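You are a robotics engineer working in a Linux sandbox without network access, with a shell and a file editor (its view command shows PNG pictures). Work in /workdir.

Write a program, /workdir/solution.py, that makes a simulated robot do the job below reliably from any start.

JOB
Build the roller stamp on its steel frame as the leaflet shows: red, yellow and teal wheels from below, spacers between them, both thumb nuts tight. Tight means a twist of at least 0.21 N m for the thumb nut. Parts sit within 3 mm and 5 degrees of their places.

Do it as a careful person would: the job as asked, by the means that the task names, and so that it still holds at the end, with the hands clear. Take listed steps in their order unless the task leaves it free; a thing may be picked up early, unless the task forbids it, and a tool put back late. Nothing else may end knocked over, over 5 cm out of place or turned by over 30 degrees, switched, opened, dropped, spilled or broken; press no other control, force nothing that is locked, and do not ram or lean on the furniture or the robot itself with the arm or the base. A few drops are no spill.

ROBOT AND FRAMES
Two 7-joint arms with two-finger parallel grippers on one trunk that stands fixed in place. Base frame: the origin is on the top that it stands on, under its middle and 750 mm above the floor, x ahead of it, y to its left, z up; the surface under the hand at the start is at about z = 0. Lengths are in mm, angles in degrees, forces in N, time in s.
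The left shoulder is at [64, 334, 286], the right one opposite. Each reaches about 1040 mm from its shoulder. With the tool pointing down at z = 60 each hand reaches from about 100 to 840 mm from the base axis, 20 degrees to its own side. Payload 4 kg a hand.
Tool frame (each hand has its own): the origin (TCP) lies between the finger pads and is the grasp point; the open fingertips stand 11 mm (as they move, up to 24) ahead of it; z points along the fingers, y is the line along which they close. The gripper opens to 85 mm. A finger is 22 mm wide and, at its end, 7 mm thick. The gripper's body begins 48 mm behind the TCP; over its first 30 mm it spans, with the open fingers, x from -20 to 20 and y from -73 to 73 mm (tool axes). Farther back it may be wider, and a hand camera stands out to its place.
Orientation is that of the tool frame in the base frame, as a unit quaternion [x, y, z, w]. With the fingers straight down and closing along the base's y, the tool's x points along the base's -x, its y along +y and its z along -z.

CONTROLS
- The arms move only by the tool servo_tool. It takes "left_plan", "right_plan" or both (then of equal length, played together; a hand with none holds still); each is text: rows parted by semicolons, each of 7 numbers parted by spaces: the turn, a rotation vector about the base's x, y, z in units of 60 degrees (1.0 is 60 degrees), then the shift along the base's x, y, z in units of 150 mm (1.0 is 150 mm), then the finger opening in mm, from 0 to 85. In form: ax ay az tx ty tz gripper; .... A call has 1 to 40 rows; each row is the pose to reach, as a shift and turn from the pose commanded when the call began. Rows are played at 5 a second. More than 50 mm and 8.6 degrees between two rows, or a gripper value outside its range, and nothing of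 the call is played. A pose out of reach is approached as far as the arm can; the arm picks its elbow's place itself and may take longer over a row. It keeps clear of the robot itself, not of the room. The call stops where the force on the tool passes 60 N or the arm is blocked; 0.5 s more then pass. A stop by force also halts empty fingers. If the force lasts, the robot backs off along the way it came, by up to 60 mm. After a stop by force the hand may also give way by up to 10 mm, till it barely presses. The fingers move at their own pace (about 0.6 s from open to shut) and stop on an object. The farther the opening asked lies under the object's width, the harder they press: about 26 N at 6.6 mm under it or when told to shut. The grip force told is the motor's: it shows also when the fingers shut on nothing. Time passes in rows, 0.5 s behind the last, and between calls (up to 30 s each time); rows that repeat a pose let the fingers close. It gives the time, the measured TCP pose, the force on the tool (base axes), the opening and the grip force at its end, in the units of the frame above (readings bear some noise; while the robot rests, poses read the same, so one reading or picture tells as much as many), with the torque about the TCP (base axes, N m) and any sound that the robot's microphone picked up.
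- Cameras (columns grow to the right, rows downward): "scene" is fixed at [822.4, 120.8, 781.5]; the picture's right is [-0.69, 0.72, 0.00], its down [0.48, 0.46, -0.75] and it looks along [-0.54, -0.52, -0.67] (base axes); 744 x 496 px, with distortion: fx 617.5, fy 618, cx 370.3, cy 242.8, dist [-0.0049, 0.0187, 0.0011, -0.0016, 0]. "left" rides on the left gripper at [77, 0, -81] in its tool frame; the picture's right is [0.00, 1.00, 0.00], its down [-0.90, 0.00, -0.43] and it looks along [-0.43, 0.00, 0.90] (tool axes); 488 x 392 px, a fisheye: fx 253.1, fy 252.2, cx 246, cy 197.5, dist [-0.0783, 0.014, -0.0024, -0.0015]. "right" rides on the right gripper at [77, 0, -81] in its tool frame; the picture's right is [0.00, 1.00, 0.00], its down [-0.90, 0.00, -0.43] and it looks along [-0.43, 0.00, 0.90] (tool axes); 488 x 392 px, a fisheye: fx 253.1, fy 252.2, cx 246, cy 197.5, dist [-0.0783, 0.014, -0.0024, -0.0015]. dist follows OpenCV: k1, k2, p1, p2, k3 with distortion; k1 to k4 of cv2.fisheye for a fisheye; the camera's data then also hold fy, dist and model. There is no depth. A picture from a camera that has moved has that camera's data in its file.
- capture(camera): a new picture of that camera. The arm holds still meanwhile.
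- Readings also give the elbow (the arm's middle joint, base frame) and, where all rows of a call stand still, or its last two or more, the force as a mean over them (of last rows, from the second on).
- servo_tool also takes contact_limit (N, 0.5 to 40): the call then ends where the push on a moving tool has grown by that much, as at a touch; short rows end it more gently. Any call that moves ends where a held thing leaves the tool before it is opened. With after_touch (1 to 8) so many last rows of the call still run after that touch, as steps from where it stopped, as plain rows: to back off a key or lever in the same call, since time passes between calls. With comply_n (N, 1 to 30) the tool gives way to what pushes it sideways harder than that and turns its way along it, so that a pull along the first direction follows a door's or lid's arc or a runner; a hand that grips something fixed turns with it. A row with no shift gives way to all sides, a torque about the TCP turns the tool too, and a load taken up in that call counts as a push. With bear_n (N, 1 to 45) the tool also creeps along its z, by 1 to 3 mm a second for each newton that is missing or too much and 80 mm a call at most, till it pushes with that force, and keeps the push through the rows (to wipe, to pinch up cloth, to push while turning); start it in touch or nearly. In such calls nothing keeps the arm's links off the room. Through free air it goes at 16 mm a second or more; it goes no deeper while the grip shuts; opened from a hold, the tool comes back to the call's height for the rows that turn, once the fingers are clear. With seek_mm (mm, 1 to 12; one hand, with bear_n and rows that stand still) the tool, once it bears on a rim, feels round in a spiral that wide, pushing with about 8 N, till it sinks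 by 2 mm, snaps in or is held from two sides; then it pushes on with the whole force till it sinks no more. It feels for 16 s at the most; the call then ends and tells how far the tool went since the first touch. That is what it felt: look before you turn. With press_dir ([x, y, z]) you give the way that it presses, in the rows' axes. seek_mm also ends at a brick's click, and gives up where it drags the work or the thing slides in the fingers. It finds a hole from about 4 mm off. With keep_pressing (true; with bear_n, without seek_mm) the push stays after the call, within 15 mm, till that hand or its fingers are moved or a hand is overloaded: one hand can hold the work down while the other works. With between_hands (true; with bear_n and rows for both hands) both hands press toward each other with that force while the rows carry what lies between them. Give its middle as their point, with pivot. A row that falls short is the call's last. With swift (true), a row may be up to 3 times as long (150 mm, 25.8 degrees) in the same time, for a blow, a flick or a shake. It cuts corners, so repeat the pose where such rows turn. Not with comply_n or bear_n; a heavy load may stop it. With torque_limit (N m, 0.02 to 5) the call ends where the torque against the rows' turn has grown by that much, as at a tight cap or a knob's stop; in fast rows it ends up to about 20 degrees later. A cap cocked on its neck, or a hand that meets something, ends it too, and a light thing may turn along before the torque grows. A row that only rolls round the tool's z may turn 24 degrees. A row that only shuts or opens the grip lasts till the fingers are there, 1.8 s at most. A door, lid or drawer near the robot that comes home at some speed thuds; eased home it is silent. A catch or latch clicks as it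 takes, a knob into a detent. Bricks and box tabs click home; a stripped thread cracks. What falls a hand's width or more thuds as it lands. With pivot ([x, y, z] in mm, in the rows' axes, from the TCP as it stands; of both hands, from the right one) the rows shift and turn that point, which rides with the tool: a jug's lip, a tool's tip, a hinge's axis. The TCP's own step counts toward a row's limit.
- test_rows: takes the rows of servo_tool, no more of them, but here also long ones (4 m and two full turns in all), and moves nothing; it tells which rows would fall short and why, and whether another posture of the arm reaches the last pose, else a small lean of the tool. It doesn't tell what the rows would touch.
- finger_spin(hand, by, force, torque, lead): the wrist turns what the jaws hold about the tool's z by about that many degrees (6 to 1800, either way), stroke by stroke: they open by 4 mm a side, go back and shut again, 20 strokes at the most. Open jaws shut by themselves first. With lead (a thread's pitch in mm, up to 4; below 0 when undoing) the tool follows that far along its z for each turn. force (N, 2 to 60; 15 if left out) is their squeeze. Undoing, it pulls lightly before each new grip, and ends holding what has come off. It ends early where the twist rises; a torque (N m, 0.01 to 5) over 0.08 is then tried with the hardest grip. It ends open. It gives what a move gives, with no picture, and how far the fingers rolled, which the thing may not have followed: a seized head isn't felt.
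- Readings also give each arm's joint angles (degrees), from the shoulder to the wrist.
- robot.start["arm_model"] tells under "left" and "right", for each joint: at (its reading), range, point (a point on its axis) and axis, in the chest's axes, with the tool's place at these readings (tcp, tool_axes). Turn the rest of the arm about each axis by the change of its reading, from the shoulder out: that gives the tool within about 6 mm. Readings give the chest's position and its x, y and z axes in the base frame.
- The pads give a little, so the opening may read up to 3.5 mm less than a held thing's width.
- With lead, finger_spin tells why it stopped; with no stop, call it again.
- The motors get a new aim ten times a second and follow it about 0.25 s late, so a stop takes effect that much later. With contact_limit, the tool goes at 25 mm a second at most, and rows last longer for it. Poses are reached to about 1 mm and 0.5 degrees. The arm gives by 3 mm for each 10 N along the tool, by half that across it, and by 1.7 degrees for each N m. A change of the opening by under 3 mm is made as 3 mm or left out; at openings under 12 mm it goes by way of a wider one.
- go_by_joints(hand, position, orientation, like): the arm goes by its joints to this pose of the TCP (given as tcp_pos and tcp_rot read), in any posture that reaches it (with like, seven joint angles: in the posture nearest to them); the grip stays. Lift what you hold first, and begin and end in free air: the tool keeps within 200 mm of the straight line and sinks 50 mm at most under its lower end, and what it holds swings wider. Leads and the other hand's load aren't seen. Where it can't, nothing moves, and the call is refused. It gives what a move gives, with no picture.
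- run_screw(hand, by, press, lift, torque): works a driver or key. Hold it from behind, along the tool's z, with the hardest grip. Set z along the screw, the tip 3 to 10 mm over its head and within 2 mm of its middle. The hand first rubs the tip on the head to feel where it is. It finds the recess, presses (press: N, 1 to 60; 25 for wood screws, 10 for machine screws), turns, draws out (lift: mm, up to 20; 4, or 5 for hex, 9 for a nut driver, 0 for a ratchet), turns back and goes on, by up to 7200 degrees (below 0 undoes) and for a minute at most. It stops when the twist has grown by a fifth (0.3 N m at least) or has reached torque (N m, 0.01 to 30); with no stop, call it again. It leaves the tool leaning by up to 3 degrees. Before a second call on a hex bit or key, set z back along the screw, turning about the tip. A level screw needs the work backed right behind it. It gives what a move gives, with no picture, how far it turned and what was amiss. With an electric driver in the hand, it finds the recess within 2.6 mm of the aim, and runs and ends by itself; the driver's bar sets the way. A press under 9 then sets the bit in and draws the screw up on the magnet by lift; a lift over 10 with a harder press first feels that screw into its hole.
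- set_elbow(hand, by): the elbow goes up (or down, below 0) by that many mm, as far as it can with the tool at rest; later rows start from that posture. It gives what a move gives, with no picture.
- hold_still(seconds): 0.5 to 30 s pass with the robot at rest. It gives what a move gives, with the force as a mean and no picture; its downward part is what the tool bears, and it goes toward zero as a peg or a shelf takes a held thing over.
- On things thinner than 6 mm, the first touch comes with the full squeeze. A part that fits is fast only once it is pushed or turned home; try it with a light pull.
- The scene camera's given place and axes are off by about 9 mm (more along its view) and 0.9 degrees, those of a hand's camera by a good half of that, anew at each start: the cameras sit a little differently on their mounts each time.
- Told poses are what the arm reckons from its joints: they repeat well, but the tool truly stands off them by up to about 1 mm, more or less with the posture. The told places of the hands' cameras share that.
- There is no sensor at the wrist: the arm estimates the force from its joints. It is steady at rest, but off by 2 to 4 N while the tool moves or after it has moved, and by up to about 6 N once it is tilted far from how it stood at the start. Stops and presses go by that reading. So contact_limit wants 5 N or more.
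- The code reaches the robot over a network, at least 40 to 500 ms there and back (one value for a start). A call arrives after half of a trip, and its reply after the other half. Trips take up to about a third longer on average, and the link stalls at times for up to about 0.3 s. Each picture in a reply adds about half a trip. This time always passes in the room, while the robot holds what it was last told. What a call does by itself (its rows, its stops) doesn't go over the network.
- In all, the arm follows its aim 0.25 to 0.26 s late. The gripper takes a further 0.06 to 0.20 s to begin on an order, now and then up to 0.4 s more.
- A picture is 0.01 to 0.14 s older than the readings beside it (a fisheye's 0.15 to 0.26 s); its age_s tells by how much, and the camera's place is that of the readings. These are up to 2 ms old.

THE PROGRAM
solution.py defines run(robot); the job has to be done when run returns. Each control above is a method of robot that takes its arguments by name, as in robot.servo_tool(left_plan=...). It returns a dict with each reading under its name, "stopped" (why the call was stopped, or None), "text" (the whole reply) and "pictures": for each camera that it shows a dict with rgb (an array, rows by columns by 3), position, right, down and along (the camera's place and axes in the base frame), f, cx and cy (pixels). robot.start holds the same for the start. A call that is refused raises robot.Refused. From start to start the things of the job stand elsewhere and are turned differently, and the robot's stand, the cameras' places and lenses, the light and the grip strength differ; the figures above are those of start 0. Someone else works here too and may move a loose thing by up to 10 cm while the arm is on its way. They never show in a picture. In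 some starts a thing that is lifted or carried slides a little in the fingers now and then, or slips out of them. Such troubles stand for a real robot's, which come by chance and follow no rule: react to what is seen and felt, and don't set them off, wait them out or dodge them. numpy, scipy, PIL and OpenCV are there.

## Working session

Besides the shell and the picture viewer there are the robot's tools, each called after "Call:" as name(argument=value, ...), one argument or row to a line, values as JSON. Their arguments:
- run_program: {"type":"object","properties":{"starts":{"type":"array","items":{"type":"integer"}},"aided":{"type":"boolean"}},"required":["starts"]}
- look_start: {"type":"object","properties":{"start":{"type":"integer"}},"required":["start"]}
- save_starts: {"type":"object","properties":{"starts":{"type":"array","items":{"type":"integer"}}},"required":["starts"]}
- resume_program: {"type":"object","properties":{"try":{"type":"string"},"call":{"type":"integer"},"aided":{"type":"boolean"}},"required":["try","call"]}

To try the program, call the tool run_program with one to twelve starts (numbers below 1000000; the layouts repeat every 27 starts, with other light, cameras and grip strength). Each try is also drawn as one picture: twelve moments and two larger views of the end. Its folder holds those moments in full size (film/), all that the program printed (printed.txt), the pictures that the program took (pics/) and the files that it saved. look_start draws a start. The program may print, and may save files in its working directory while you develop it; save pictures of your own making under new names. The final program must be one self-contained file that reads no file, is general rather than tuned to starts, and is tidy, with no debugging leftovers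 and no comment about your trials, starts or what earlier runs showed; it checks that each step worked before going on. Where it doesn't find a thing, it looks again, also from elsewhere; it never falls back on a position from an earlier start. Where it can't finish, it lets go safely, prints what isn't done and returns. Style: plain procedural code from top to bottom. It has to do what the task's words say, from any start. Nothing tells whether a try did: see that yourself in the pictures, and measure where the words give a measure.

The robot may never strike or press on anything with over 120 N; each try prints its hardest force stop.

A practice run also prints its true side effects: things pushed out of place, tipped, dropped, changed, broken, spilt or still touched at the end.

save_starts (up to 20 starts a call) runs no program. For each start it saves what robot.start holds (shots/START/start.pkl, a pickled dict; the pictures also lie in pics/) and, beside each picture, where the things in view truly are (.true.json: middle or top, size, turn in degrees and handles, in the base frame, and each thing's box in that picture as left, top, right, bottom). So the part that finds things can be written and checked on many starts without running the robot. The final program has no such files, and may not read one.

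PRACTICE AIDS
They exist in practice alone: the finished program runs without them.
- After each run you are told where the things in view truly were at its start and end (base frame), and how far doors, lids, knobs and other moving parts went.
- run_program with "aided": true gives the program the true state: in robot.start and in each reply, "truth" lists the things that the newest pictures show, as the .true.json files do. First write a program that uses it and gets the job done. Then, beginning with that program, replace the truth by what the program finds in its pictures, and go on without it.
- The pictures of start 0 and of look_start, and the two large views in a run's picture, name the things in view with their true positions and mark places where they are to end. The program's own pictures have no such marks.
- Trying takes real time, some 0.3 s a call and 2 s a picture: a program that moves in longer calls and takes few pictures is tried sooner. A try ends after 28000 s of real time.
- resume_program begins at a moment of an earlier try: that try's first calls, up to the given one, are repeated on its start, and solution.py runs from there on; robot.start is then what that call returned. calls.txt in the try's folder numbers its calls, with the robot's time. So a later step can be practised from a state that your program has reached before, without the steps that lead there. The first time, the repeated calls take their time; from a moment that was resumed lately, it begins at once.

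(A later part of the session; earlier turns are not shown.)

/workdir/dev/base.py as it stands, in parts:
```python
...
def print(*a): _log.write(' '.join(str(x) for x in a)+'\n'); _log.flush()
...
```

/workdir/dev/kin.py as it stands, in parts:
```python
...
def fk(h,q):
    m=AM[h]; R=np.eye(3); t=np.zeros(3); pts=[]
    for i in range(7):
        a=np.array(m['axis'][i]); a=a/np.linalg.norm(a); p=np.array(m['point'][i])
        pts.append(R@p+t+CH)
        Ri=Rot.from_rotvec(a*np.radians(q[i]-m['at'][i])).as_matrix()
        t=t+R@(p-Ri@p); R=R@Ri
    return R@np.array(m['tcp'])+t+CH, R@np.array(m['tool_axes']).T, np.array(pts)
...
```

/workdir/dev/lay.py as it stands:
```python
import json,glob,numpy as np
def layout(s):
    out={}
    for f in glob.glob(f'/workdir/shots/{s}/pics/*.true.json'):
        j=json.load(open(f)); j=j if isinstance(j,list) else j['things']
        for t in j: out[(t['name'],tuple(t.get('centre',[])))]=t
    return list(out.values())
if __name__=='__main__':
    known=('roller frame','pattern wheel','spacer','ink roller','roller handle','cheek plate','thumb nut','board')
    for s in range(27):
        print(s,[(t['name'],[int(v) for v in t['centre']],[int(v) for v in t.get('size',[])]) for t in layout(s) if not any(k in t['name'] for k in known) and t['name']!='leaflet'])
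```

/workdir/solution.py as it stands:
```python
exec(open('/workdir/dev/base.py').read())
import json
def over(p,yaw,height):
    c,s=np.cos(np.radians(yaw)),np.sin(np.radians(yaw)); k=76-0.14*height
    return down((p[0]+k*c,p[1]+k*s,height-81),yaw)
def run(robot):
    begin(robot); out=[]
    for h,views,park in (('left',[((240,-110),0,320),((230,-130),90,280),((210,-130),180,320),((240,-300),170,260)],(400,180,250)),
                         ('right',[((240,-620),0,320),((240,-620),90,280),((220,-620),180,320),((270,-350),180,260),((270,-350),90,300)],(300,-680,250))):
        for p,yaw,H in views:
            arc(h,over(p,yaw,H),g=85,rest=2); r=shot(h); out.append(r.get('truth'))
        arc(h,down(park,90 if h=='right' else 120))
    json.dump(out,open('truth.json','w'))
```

View /workdir/dev/m1.png

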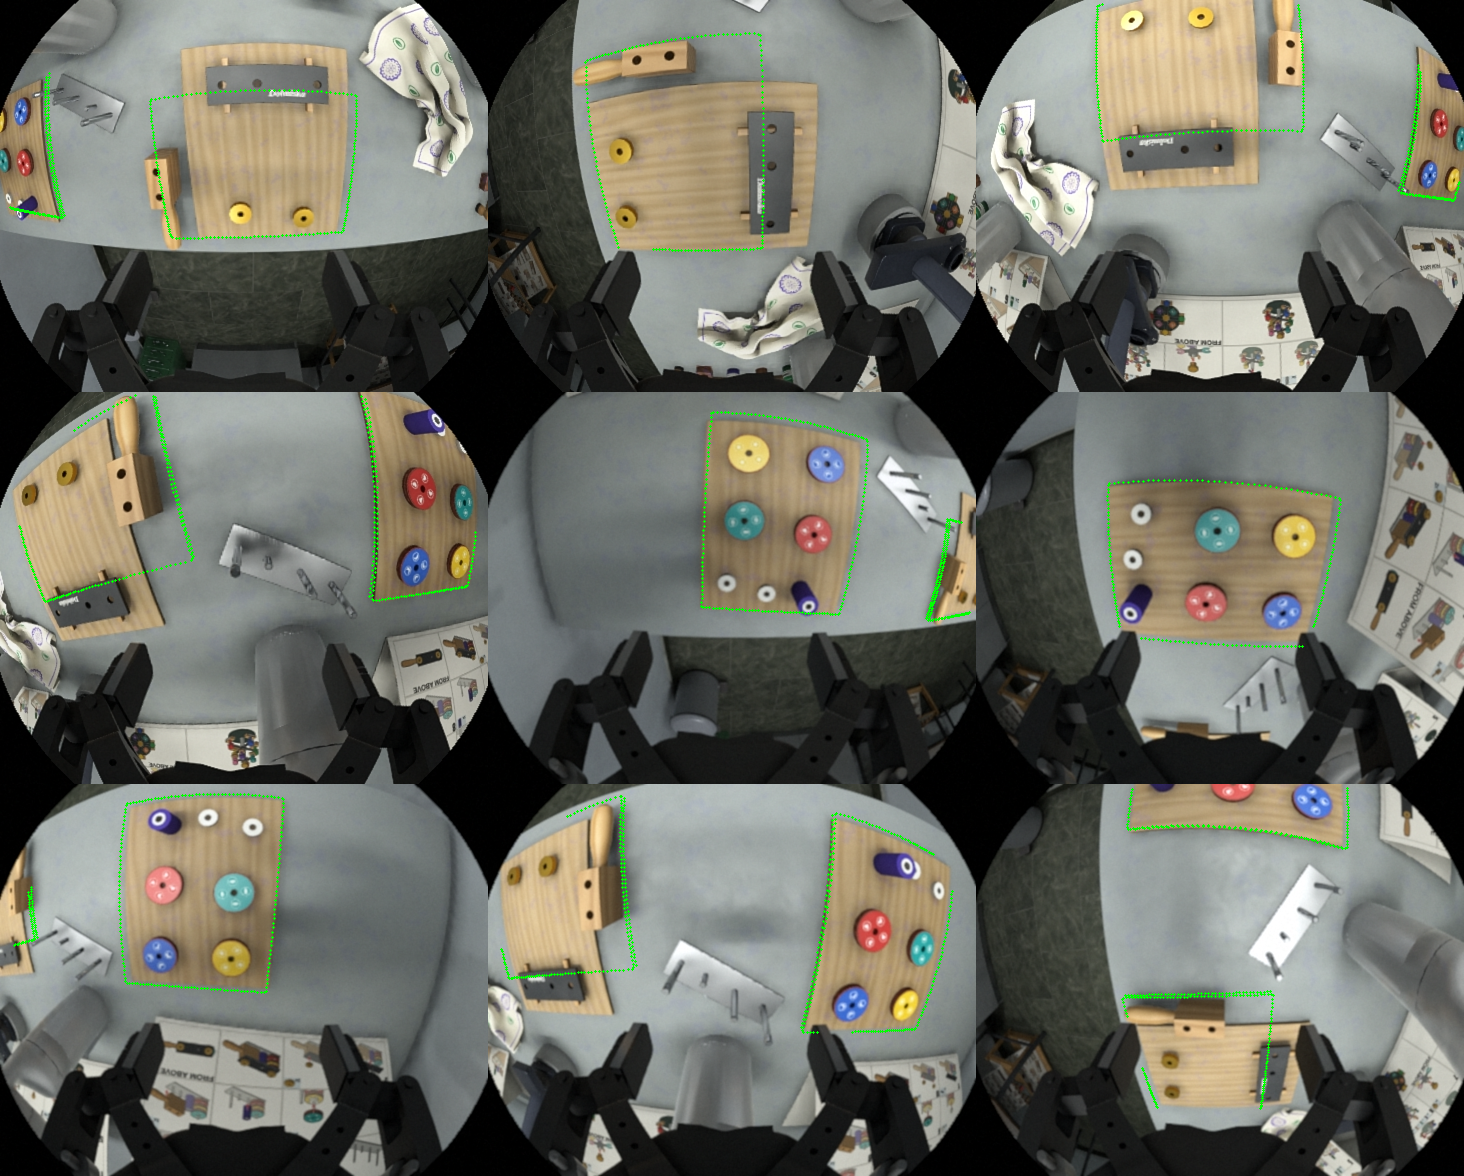

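```bash
cd /workdir; cat dev/lg; cat dev/kin.py | head -40; grep -h -v '^ ' runs/007_start9/log.txt | cut -c1-175 | head -60
```

```text
#!/bin/bash
grep -v '^ *| stopped' $1 | sed -e "s/(right hand): the force on the tool changed.*/touch/; s/(left hand): the force on the tool changed.*/touch/; s/no clear posture.*//; s/(1 is at the shoulder)//; s/ q \[[^]]*\]//; s/'size': \[[^]]*\], //g; s/None$//; s/err \[[^]]*\] \[[^]]*\]//" | cut -c1-${2:-230}
import numpy as np, pickle
from scipy.spatial.transform import Rotation as Rot
from scipy.optimize import least_squares
S=pickle.load(open('/workdir/shots/0/start.pkl','rb')); AM=S['arm_model']; CH=np.array(S['chest position'])
def fk(h,q):
    m=AM[h]; R=np.eye(3); t=np.zeros(3); pts=[]
    for i in range(7):
        a=np.array(m['axis'][i]); a=a/np.linalg.norm(a); p=np.array(m['point'][i])
        pts.append(R@p+t+CH)
        Ri=Rot.from_rotvec(a*np.radians(q[i]-m['at'][i])).as_matrix()
        t=t+R@(p-Ri@p); R=R@Ri
    return R@np.array(m['tcp'])+t+CH, R@np.array(m['tool_axes']).T, np.array(pts)
def ik(h,p,R,q0):
    rg=np.array(AM[h]['range'])
    def f(q):
        a,b,_=fk(h,q); return np.r_[a-p,200*Rot.from_matrix(b@R.T).as_rotvec(),0.01*(q[2]-q0[2])]
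    s=least_squares(f,np.clip(q0,rg[:,0]+1,rg[:,1]-1),bounds=(rg[:,0],rg[:,1])); return s.x,np.linalg.norm(s.fun[:6])
if __name__=='__main__':
    D=Rot.from_quat([0,1,0,0]).as_matrix()
    for z in (15,30,60,100,150):
        for d in range(150,260,5):
            q,e=ik('right',np.array([60+d,-330,z]),D,np.array([0,0,0,140,0,40,-160.]))
            if e<0.3: print('right z',z,'min d',d,q.round(0)); break
        for d in range(745,600,-5):
            q,e=ik('left',np.array([60+d*.35,330-d*.9367,z]),D,np.array([60,70,0,20,0,90,150.]))
            if e<0.3: print('left z',z,'max d',d,q.round(0)); break
    print(fk('right',[0]*7)[2].round(1), fk('right',[0]*7)[:2])
    print(fk('left',[0]*7)[2].round(1), fk('left',[0]*7)[:2])
===== red pattern wheel
arc right t 107.8 pos [255.3, -574.9, 120.2] err [0.6 0.4 0.2] [-0.16  0.   -0.16] F [-1.0, 0.0, 1.9] M [-0.06, -0.04, -0.01] w 72.0 0.0 q [-46, 18, 6, 127, -3, 35, -35] None
arc right t 109.2 pos [254.4, -574.8, 55.3] err [-0.3   0.5  -0.16] [-0.08  0.08 -0.16] F [-1.7, -0.8, 3.1] M [-0.02, 0.07, -0.27] w 72.0 0.0 q [-48, 28, 5, 131, -6, 22, -32] 
[{'name': 'red pattern wheel', 'centre': [255.0, -575.0, 14.0], 'size': [52.0, 52.0, 12.0], 'yaw': -38.0, 'tilt': 0, 'foot_top_z': [8.0, 20.0]}]
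go right t 111.8 pos [254.9, -575.0, 29.8] err [ 0.2   0.3  -0.16] [-0.08  0.08  0.  ] F [-2.7, -1.4, 2.1] M [0.13, -0.37, -0.24] w 72.0 0.1 q [-49, 32, 4, 132, -7, 16, -32] N
go right t 113.8 pos [255.2, -575.4, 30.5] err [ 0.5  -0.1   0.54] [-0.08  0.08  0.32] F [-2.9, -1.3, 1.8] M [0.2, -0.33, -0.22] w 51.1 36.1 q [-49, 32, 4, 131, -7, 16, -31] N
arc right t 116.0 pos [254.8, -575.0, 114.8] err [ 0.1   0.3  -0.16] [-0.    0.16  0.32] F [-1.1, -0.3, 1.6] M [0.04, 0.03, -0.17] w 51.1 36.2 q [-46, 19, 7, 127, -4, 34, -34]
arc right t 118.5 pos [331.3, -399.5, 114.7] err [ 0.71  0.1  -0.26] [0.3  0.12 0.08] F [-1.4, -2.3, 1.8] M [0.32, -0.2, -0.31] w 51.1 36.6 q [-22, 16, -9, 132, 4, 32, -35] No
dx 3
go right t 122.3 pos [334.1, -399.5, 100.3] err [0.51 0.1  6.34] [-0.21  0.09 -0.03] F [-2.9, -1.0, 3.1] M [0.15, -0.47, -0.08] w 51.1 36.7 q [-21, 19, -8, 133, 6, 29, -37] st
[{'name': 'roller frame', 'centre': [330.0, -345.0, 39.0], 'size': [144.0, 48.0, 78.0], 'yaw': 90.0, 'tilt': 0, 'foot_top_z': [0.0, 78.0]}]
dx -3
go right t 127.2 pos [327.9, -399.5, 100.2] err [0.31 0.1  6.24] [0.3  0.12 0.08] F [-1.7, 1.0, 3.2] M [-0.19, -0.16, 0.0] w 51.1 36.6 q [-22, 18, -8, 134, 5, 29, -36] stopped
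[{'name': 'roller frame', 'centre': [330.0, -345.0, 39.0], 'size': [144.0, 48.0, 78.0], 'yaw': 90.0, 'tilt': 0, 'foot_top_z': [0.0, 78.0]}]
dx 2.2
go right t 132.2 pos [332.8, -399.8, 100.3] err [ 0.01 -0.2   6.34] [-0.13 -0.32  0.08] F [-0.6, -1.4, 2.2] M [0.16, -0.21, -0.16] w 51.1 36.7 q [-21, 18, -8, 133, 6, 28, -36]
[{'name': 'roller frame', 'centre': [330.0, -345.0, 39.0], 'size': [144.0, 48.0, 78.0], 'yaw': 90.0, 'tilt': 0, 'foot_top_z': [0.0, 78.0]}]
dx -2.2
go right t 137.0 pos [328.4, -399.8, 100.3] err [ 0.01 -0.2   6.34] [-0.27  0.24  0.08] F [-0.9, 0.3, 1.9] M [-0.08, -0.25, 0.0] w 51.1 36.2 q [-21, 18, -8, 134, 6, 29, -36] s
[{'name': 'roller frame', 'centre': [330.0, -345.0, 39.0], 'size': [144.0, 48.0, 78.0], 'yaw': 90.0, 'tilt': 0, 'foot_top_z': [0.0, 78.0]}]
dx 1.6
go right t 142.2 pos [331.6, -399.1, 93.3] err [-0.59  0.5  -0.66] [ 0.36 -0.03  0.08] F [-1.8, -0.5, 1.8] M [0.05, -0.22, -0.1] w 51.1 36.6 q [-21, 20, -8, 134, 5, 27, -36] N
[{'name': 'roller frame', 'centre': [330.0, -345.0, 39.0], 'size': [144.0, 48.0, 78.0], 'yaw': 90.0, 'tilt': 0, 'foot_top_z': [0.0, 78.0]}]
dx -1.6
go right t 147.0 pos [328.6, -399.9, 100.1] err [-0.39 -0.3   6.14] [ 0.36 -0.03  0.08] F [-1.2, -0.9, 3.8] M [0.06, -0.11, -0.06] w 51.1 36.5 q [-22, 18, -8, 134, 5, 28, -35]
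[{'name': 'roller frame', 'centre': [330.0, -345.0, 39.0], 'size': [144.0, 48.0, 78.0], 'yaw': 90.0, 'tilt': 0, 'foot_top_z': [0.0, 78.0]}]
go right t 150.1 pos [330.4, -398.5, 103.2] err [-0.19  1.1   0.24] [-0.09 -0.21  0.08] F [-1.3, -1.8, 3.1] M [0.12, -0.05, -0.15] w 51.1 36.7 q [-21, 18, -8, 133, 5, 29, -36]
go right t 152.2 pos [330.6, -399.0, 91.7] err [ 0.01  0.6  -0.26] [-0.19 -0.17  0.08] F [-2.3, -1.8, 2.0] M [0.11, -0.27, -0.2] w 51.1 36.5 q [-20, 20, -7, 134, 6, 26, -36] N
go right t 153.6 pos [330.6, -398.9, 88.0] err [1.0e-02 7.0e-01 5.5e+01] [-0.09 -0.21  0.08] F [-1.9, -1.6, 2.5] M [0.14, -0.22, -0.15] w 51.1 36.3 q [-20, 20, -7, 134, 6, 25,
go right t 155.1 pos [330.5, -398.9, 88.0] err [-0.1  0.   0. ] [0. 0. 0.] F [-2.1, -1.2, 1.9] M [0.1, -0.16, -0.17] w 62.4 0.1 q [-20, 20, -7, 134, 6, 25, -37] None
arc right t 156.5 pos [330.9, -400.0, 129.8] err [ 0.31 -0.4  -0.2 ] [ 0.19  0.17 -0.39] F [-1.0, 0.3, 2.6] M [-0.17, -0.18, 0.03] w 62.4 0.0 q [-22, 14, -8, 131, 3, 36, -34] 
[{'name': 'red pattern wheel', 'centre': [331.0, -399.0, 11.0], 'size': [52.0, 52.0, 12.0], 'yaw': 3.0, 'tilt': 0, 'foot_top_z': [5.0, 17.0]}]
===== spacer
arc right t 160.3 pos [288.6, -718.8, 120.0] err [-0.6 -0.1  0. ] [ 0.24  0.08 -0.32] F [-0.2, -0.8, 3.2] M [0.01, -0.01, -0.25] w 44.4 0.0 q [-54, 32, 8, 101, -6, 48, -25] No
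arc right t 161.8 pos [288.6, -719.1, 55.4] err [-0.6 -0.4 -0.3] [ 0.24  0.08 -0.16] F [-1.7, -1.7, 2.5] M [0.11, -0.11, -0.2] w 44.0 0.0 q [-55, 38, 7, 104, -7, 38, -24] None
[{'name': 'spacer', 'centre': [289.0, -718.0, 13.0], 'size': [24.0, 24.0, 9.0], 'yaw': -113.0, 'tilt': 0, 'foot_top_z': [8.0, 17.0]}, {'name': 'spacer', 'centre': [313.0, -661
go right t 164.1 pos [289.0, -718.5, 33.3] err [-0.2  0.2  0.1] [ 0.24  0.08 -0.16] F [-1.0, 0.3, 1.2] M [-0.09, -0.03, -0.24] w 44.0 0.0 q [-55, 41, 7, 105, -8, 34, -24] None
go right t 166.1 pos [289.1, -718.8, 33.7] err [-0.1 -0.1  0.5] [ 0.08  0.08 -0.16] F [-1.0, 0.3, 1.6] M [-0.09, -0.05, -0.27] w 22.0 36.8 q [-55, 41, 7, 105, -8, 34, -24] Non
arc right t 168.3 pos [289.3, -719.1, 118.1] err [ 0.1 -0.4 -0.1] [ 0.08  0.08 -0.16] F [0.1, -0.1, 3.0] M [-0.08, 0.06, -0.11] w 22.0 37.3 q [-54, 32, 9, 101, -6, 47, -25] No
arc right t 171.6 pos [330.1, -400.4, 118.3] err [-0.49 -0.8   0.1 ] [ 0.04  0.11 -0.28] F [-1.8, -1.6, 3.2] M [0.17, -0.1, -0.16] w 22.0 37.2 q [-20, 15, -6, 132, 3, 33, -34]
go right t 175.5 pos [330.8, -399.6, 94.8] err [ 0.21 -0.   -0.4 ] [ 0.09  0.21 -0.39] F [-1.0, -0.6, 3.4] M [0.0, 0.03, -0.06] w 22.0 36.6 q [-19, 19, -6, 134, 4, 28, -35] No
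go right t 179.0 pos [330.7, -399.7, 42.4] err [ 0.11 -0.1   3.2 ] [ 0.19  0.17 -0.39] F [-1.4, 0.0, 2.7] M [-0.03, 0.09, -0.24] w 22.0 36.9 q [-17, 28, -3, 137, 6, 15, -36] s
go right t 180.3 pos [330.7, -399.8, 42.4] err [ 0.  -0.1  0. ] [0. 0. 0.] F [-1.5, 0.1, 2.3] M [-0.05, 0.04, -0.23] w 34.4 0.2 q [-17, 28, -3, 137, 6, 15, -36] None
arc right t 182.0 pos [330.4, -400.0, 130.1] err [-0.19 -0.4   0.1 ] [-0.04 -0.11  0.23] F [-1.0, -2.0, 3.4] M [0.29, 0.08, -0.13] w 34.4 0.1 q [-20, 13, -6, 131, 2, 35, -33] 
[{'name': 'spacer', 'centre': [330.0, -399.0, 22.0], 'size': [24.0, 24.0, 9.0], 'yaw': -68.0, 'tilt': 0, 'foot_top_z': [17.0, 26.0]}, {'name': 'spacer', 'centre': [313.0, -661
===== yellow pattern wheel
arc right t 185.4 pos [133.9, -632.1, 120.0] err [-0.4  0.3  0. ] [0.08 0.08 0.  ] F [0.4, 0.0, 2.5] M [-0.17, 0.21, -0.25] w 72.4 0.0 q [-64, 18, 15, 127, -8, 36, -5] None
arc right t 186.9 pos [133.8, -632.2, 54.8] err [-0.5   0.2  -0.66] [0.16 0.16 0.16] F [-2.4, 0.4, 3.4] M [-0.05, -0.42, -0.07] w 72.4 0.0 q [-68, 28, 11, 131, -13, 22, 0] Non
[{'name': 'yellow pattern wheel', 'centre': [134.0, -632.0, 14.0], 'size': [52.0, 52.0, 12.0], 'yaw': 37.0, 'tilt': 0, 'foot_top_z': [8.0, 20.0]}]
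go right t 189.3 pos [134.0, -631.8, 29.7] err [-0.3   0.6  -0.26] [0.08 0.08 0.16] F [-2.3, 0.8, 2.6] M [-0.13, -0.16, -0.2] w 72.4 0.1 q [-70, 32, 8, 132, -15, 17, 2] None
go right t 191.3 pos [134.1, -632.0, 30.1] err [-0.2   0.4   0.14] [0.08 0.08 0.16] F [-1.9, 0.6, 2.9] M [-0.14, -0.16, -0.21] w 51.6 36.7 q [-70, 32, 8, 132, -15, 17, 2] None
arc right t 193.5 pos [133.7, -632.2, 115.5] err [-0.6   0.2   0.54] [0.08 0.08 0.16] F [-1.1, -1.0, 1.4] M [0.08, 0.0, -0.25] w 51.6 36.9 q [-65, 19, 14, 128, -8, 35, -5] Non
arc right t 196.6 pos [330.4, -399.0, 115.1] err [-0.19  0.6   0.14] [-0.3  -0.12  0.33] F [-2.3, -0.9, 2.8] M [0.06, -0.33, -0.22] w 51.6 36.5 q [-16, 16, -3, 133, 2, 32, -32
go right t 200.4 pos [329.9, -399.7, 91.8] err [-0.69 -0.1  -0.16] [-0.3  -0.12  0.33] F [-1.7, 0.5, 1.4] M [-0.19, -0.31, -0.06] w 51.6 36.9 q [-16, 19, -2, 134, 2, 26, -32] 
go right t 203.5 pos [330.5, -399.9, 48.2] err [-0.09 -0.3   3.24] [-0.3  -0.12  0.33] F [-2.0, -1.8, 4.7] M [0.42, -0.26, -0.27] w 51.6 36.8 q [-15, 27, -1, 137, 2, 16, -33] 
go right t 205.0 pos [330.4, -399.9, 48.2] err [-0.1  0.   0. ] [0. 0. 0.] F [-2.0, -1.7, 3.7] M [0.42, -0.24, -0.24] w 62.4 0.0 q [-15, 27, -1, 137, 3, 16, -33] None
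arc right t 206.8 pos [330.7, -399.2, 129.7] err [ 0.11  0.4  -0.3 ] [-0.02  0.26 -0.18] F [-2.5, -0.2, 3.2] M [-0.09, -0.18, -0.15] w 62.4 0.1 q [-16, 14, -2, 131, 1, 36, -32
[{'name': 'yellow pattern wheel', 'centre': [330.0, -400.0, 32.0], 'size': [52.0, 52.0, 12.0], 'yaw': 82.0, 'tilt': 0, 'foot_top_z': [26.0, 38.0]}]
===== spacer
arc right t 210.2 pos [313.7, -661.2, 119.8] err [-0.1  0.3 -0.2] [ 0.16 -0.    0.  ] F [-2.5, 0.2, 2.5] M [0.1, -0.2, -0.13] w 44.4 0.1 q [-43, 29, 14, 108, -10, 45, -28] Non
```

```bash
cd /workdir; tail -3 runs/018_start5/calls.txt | cut -c1-200; ls -la --time-style=full-iso runs/018_start*/film.png runs/018_start*/pics/002_left.png | awk '{print $7,$9}' | sort | head -30; ls -la --time-style=full-iso runs/013_start9/* | awk '{print $7,$9}' | head -12; tail -2 runs/013_start9/calls.txt | cut -c1-200
```

```text
18 33.0 s servo_tool
19 33.1 s capture
20 36.7 s servo_tool
00:00:00.000000000 runs/018_start11/film.png
00:00:00.000000000 runs/018_start11/pics/002_left.png
00:00:00.000000000 runs/018_start12/film.png
00:00:00.000000000 runs/018_start12/pics/002_left.png
00:00:00.000000000 runs/018_start13/film.png
00:00:00.000000000 runs/018_start13/pics/002_left.png
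00:00:00.000000000 runs/018_start14/film.png
00:00:00.000000000 runs/018_start14/pics/002_left.png
00:00:00.000000000 runs/018_start15/film.png
00:00:00.000000000 runs/018_start15/pics/002_left.png
00:00:00.000000000 runs/018_start16/film.png
00:00:00.000000000 runs/018_start16/pics/002_left.png
00:00:00.000000000 runs/018_start2/film.png
00:00:00.000000000 runs/018_start2/pics/002_left.png
00:00:00.000000000 runs/018_start21/film.png
00:00:00.000000000 runs/018_start21/pics/002_left.png
00:00:00.000000000 runs/018_start25/film.png
00:00:00.000000000 runs/018_start25/pics/002_left.png
00:00:00.000000000 runs/018_start5/film.png
00:00:00.000000000 runs/018_start5/pics/002_left.png
00:00:00.000000000 runs/013_start9/calls.txt
00:00:00.000000000 runs/013_start9/film.png
00:18:43.832399143 runs/013_start9/log.txt
00:08:45.294252936 runs/013_start9/printed.txt
00:08:45.010001473 runs/013_start9/solution.py
 
 
 
00:19:25.120400652 .
00:19:25.128400652 ..
00:00:00.000000000 00_368s.png
00:00:00.000000000 01_389s.png
294 655.4 s finger_spin
295 655.7 s capture
```

```bash
cd /workdir; python3 -m cProfile -s cumtime dev/t1.py 0 | head -40 | cut -c1-150
```

```text
== 0 [0.69, 0.67] 0.4
    16.4 [[-0.6, -6.2, 10.0, -0.0, -0.2, -0.2], [1.1, 5.3, -1.2, -0.0, 0.0, -0.7]]
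    q boa 0.00 boa 0.00 red 0.64 yel 0.67 tea 0.60 blu 0.70 ink 0.76 che 0.69 fra 0.60 han 0.63 thu 0.77 thu 0.75 spa 0.79 spa 0.79
       handle False [1.1 0.4 0.1 0.3 0.5] 0.63
       spacer True [ 0.4 -1.6 -0.5  0.   0. ] 0.8
         2758522 function calls (2743839 primitive calls) in 16.809 seconds

   Ordered by: cumulative time

   ncalls  tottime  percall  cumtime  percall filename:lineno(function)
    384/1    0.003    0.000   16.810   16.810 {built-in method builtins.exec}
        1    0.001    0.001   16.810   16.810 t1.py:1(<module>)
       12    0.011    0.001   15.743    1.312 4_find.py:115(search)
       29    0.145    0.005   13.363    0.461 4_find.py:27(outline_peaks)
     3105    0.037    0.000    8.028    0.003 {built-in method builtins.sum}
     1752    7.961    0.005    7.961    0.005 {filter2D}
     2358    0.003    0.000    7.729    0.003 4_find.py:41(<genexpr>)
       29    0.435    0.015    5.434    0.187 4_find.py:7(edge_field)
    59171    2.367    0.000    2.367    0.000 {method 'reduce' of 'numpy.ufunc' objects}
    13114    1.469    0.000    2.348    0.000 3_fit.py:26(pixels_of)
      138    0.165    0.001    2.167    0.016 3_fit.py:101(fit)
    22512    0.020    0.000    1.640    0.000 fromnumeric.py:69(_wrapreduction)
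    14870    0.012    0.000    1.639    0.000 fromnumeric.py:2338(sum)
       26    0.000    0.000    1.338    0.051 4_find.py:104(refine)
     2319    0.254    0.000    0.908    0.000 3_fit.py:81(edge_offsets)
       56    0.001    0.000    0.898    0.016 __init__.py:1(<module>)
     3087    0.140    0.000    0.859    0.000 3_fit.py:62(visible_edges)
    21967    0.094    0.000    0.825    0.000 _linalg.py:2623(norm)
     6120    0.099    0.000    0.615    0.000 3_fit.py:34(in_sight)
    31233    0.545    0.000    0.549    0.000 1_geo.py:44(carried)
     9115    0.014    0.000    0.509    0.000 3_fit.py:42(sampled)
    11970    0.368    0.000    0.508    0.000 1_geo.py:123(hidden)
     9115    0.466    0.000    0.466    0.000 {remap}
      307    0.014    0.000    0.460    0.001 3_fit.py:149(likeness)
    472/6    0.002    0.000    0.329    0.055 <frozen importlib._bootstrap>:1349(_find_and_load)
    471/6    0.001    0.000    0.329    0.055 <frozen importlib._bootstrap>:1304(_find_and_load_unlocked)
    450/7    0.001    0.000    0.329    0.047 <frozen importlib._bootstrap>:911(_load_unlocked)
    365/7    0.001    0.000    0.328    0.047 <frozen importlib._bootstrap_external>:1017(exec_module)
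  1109/13    0.003    0.000    0.328    0.025 <frozen importlib._bootstrap>:480(_call_with_frames_removed)
        1    0.002    0.002    0.301    0.301 4_find.py:49(find_boards)
```

```bash
cd /workdir; python3 - <<'E'
import sys; sys.path.insert(0,'dev')
from kin import *
for h in ('left','right'): print(h,AM[h]['range'])
print(fk('right',[0]*7)[2].round(1), fk('right',[0]*7)[:2])
print(fk('left',[0]*7)[2].round(1), fk('left',[0]*7)[:2])
E
cat runs/012_start9/solution.py | head -50 | cut -c1-200; python3 - <<'E'
import sys; sys.path.insert(0,'/workdir/dev')
from lay import layout
import numpy as np
for s in range(27):
    L=layout(s); b=[t for t in L if t['name']=='handle board']; p=[t for t in L if t['name']=='cheek plate']
    if b and p:
        b,p=b[0],p[0]; a=np.radians(b['yaw']); d=np.array(p['centre'][:2])-b['centre'][:2]
        print(s,np.round([d@[np.cos(a),np.sin(a)],d@[-np.sin(a),np.cos(a)]]),p['yaw']-b['yaw'],p['centre'][2],end=' | ')
E
```

```text
left [[-175.0, 175.0], [-126.0, 126.0], [-175.0, 175.0], [2.0, 145.0], [-175.0, 175.0], [-117.0, 117.0], [-175.0, 175.0]]
right [[-175.0, 175.0], [-126.0, 126.0], [-175.0, 175.0], [2.0, 145.0], [-175.0, 175.0], [-117.0, 117.0], [-175.0, 175.0]]
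[[  59.8 -330.2  157.3]
 [  59.8 -335.6  285.6]
 [  59.8 -342.   496. ]
 [  59.7 -335.6  706.4]
 [  59.8 -329.2  914.9]
 [  59.8 -329.  1020.8]
 [  59.8 -328.8 1188.2]] (array([  59.80065889, -328.73204429, 1330.30662294]), array([[-1.00000211e+00,  4.94866306e-05,  1.70257427e-04],
       [-5.02915205e-05, -1.00000328e+00, -3.06244049e-05],
       [ 1.67056014e-04, -2.96328895e-05,  1.00000139e+00]]))
[[  59.8  329.8  157.3]
 [  59.8  335.2  285.6]
 [  59.8  341.6  496. ]
 [  59.7  335.2  706.4]
 [  59.7  328.8  914.9]
 [  59.8  328.6 1020.8]
 [  59.7  328.5 1188.2]] (array([  59.71919715,  328.5481402 , 1330.2501269 ]), array([[-1.00000006e+00, -5.76595683e-05,  9.74691290e-05],
       [ 5.76920362e-05, -1.00000002e+00,  2.52281268e-05],
       [ 9.74876749e-05,  2.52937463e-05,  1.00000004e+00]]))
exec(open('/workdir/dev/base.py').read())
def spin(h,**kw):
    r=LAST['r']=LAST['robot'].finger_spin(hand=h,**kw); show(h,'spin'); AIM[h]=told(h); LAST['g'][h]=r[h+'_width']
    print({k:v for k,v in r.items() if not k.startswith(('left','right','chest','text','truth'))})
    print(truth(shot(h),'thumb nut'))
    return r
def run(robot):
    robot.start=robot.hold_still(seconds=0.5)
    begin(robot)
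    F=level(330.4,-345.6,0,90.2)
    A=carried(F,[-54,0,0]); P=carried(F,[-13.5,0,0]); S=carried(F,[58,0,0])
    h='right'
    grip=3
    by(h,(0,0,40)); arc(h,down((339,-160,100),90)); arc(h,down((339,-160,50),90)); go(h,down((339,-160,8+grip+tip(29)),90),g=50,contact_limit=8)
    by(h,(0,0,0),g=0); shot(h)
    z0=78+grip+tip(29)
    arc(h,down((339,-160,z0+20),90))
    arc(h,down((S[0],S[1],z0+20),90),rest=2); print(truth(shot(h),'thumb nut'))
    go(h,down((S[0],S[1],z0+4),90),rest=2); print(truth(shot(h),'thumb nut'))
    r=go(h,down((S[0],S[1],z0-12),90),contact_limit=5,step=1.5); print(truth(shot(h),'thumb nut'))
    spin(h,by=360,lead=1.25,torque=0.35)
    spin(h,by=720,lead=1.25,torque=0.35)
    spin(h,by=1800,lead=1.25,torque=0.35)
    spin(h,by=1800,lead=1.25,torque=0.35)
0 [-1. 80.] 0.0 20.0 | 1 [-0. 80.] 0.0 20.0 | 2 [-1. 80.] 0.0 20.0 | 3 [-1. 80.] 0.0 20.0 | 4 [ 0. 79.] 0.0 20.0 | 5 [ 1. 80.] 0.0 20.0 | 6 [-1. 80.] 0.0 20.0 | 7 [-0. 80.] 0.0 20.0 | 8 [-0. 79.] 0.0 20.0 | 9 [-0. 79.] 0.0 20.0 | 10 [ 1. 80.] 0.0 20.0 | 11 [-0. 80.] 0.0 20.0 | 12 [-0. 79.] 0.0 20.0 | 13 [ 1. 80.] 0.0 20.0 | 14 [ 0. 80.] 0.0 20.0 | 15 [-0. 80.] 0.0 20.0 | 16 [-0. 80.] 0.0 20.0 | 17 [-0. 80.] 0.0 20.0 | 18 [-1. 80.] 0.0 20.0 | 19 [ 1. 79.] 0.0 20.0 | 20 [-0. 80.] 0.0 20.0 | 21 [-0. 81.] 0.0 20.0 | 23 [ 0. 80.] 0.0 20.0 | 24 [-1. 80.] 0.0 20.0 | 25 [ 0. 80.] 0.0 20.0 | 26 [ 0. 80.] 0.0 20.0 | 
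```

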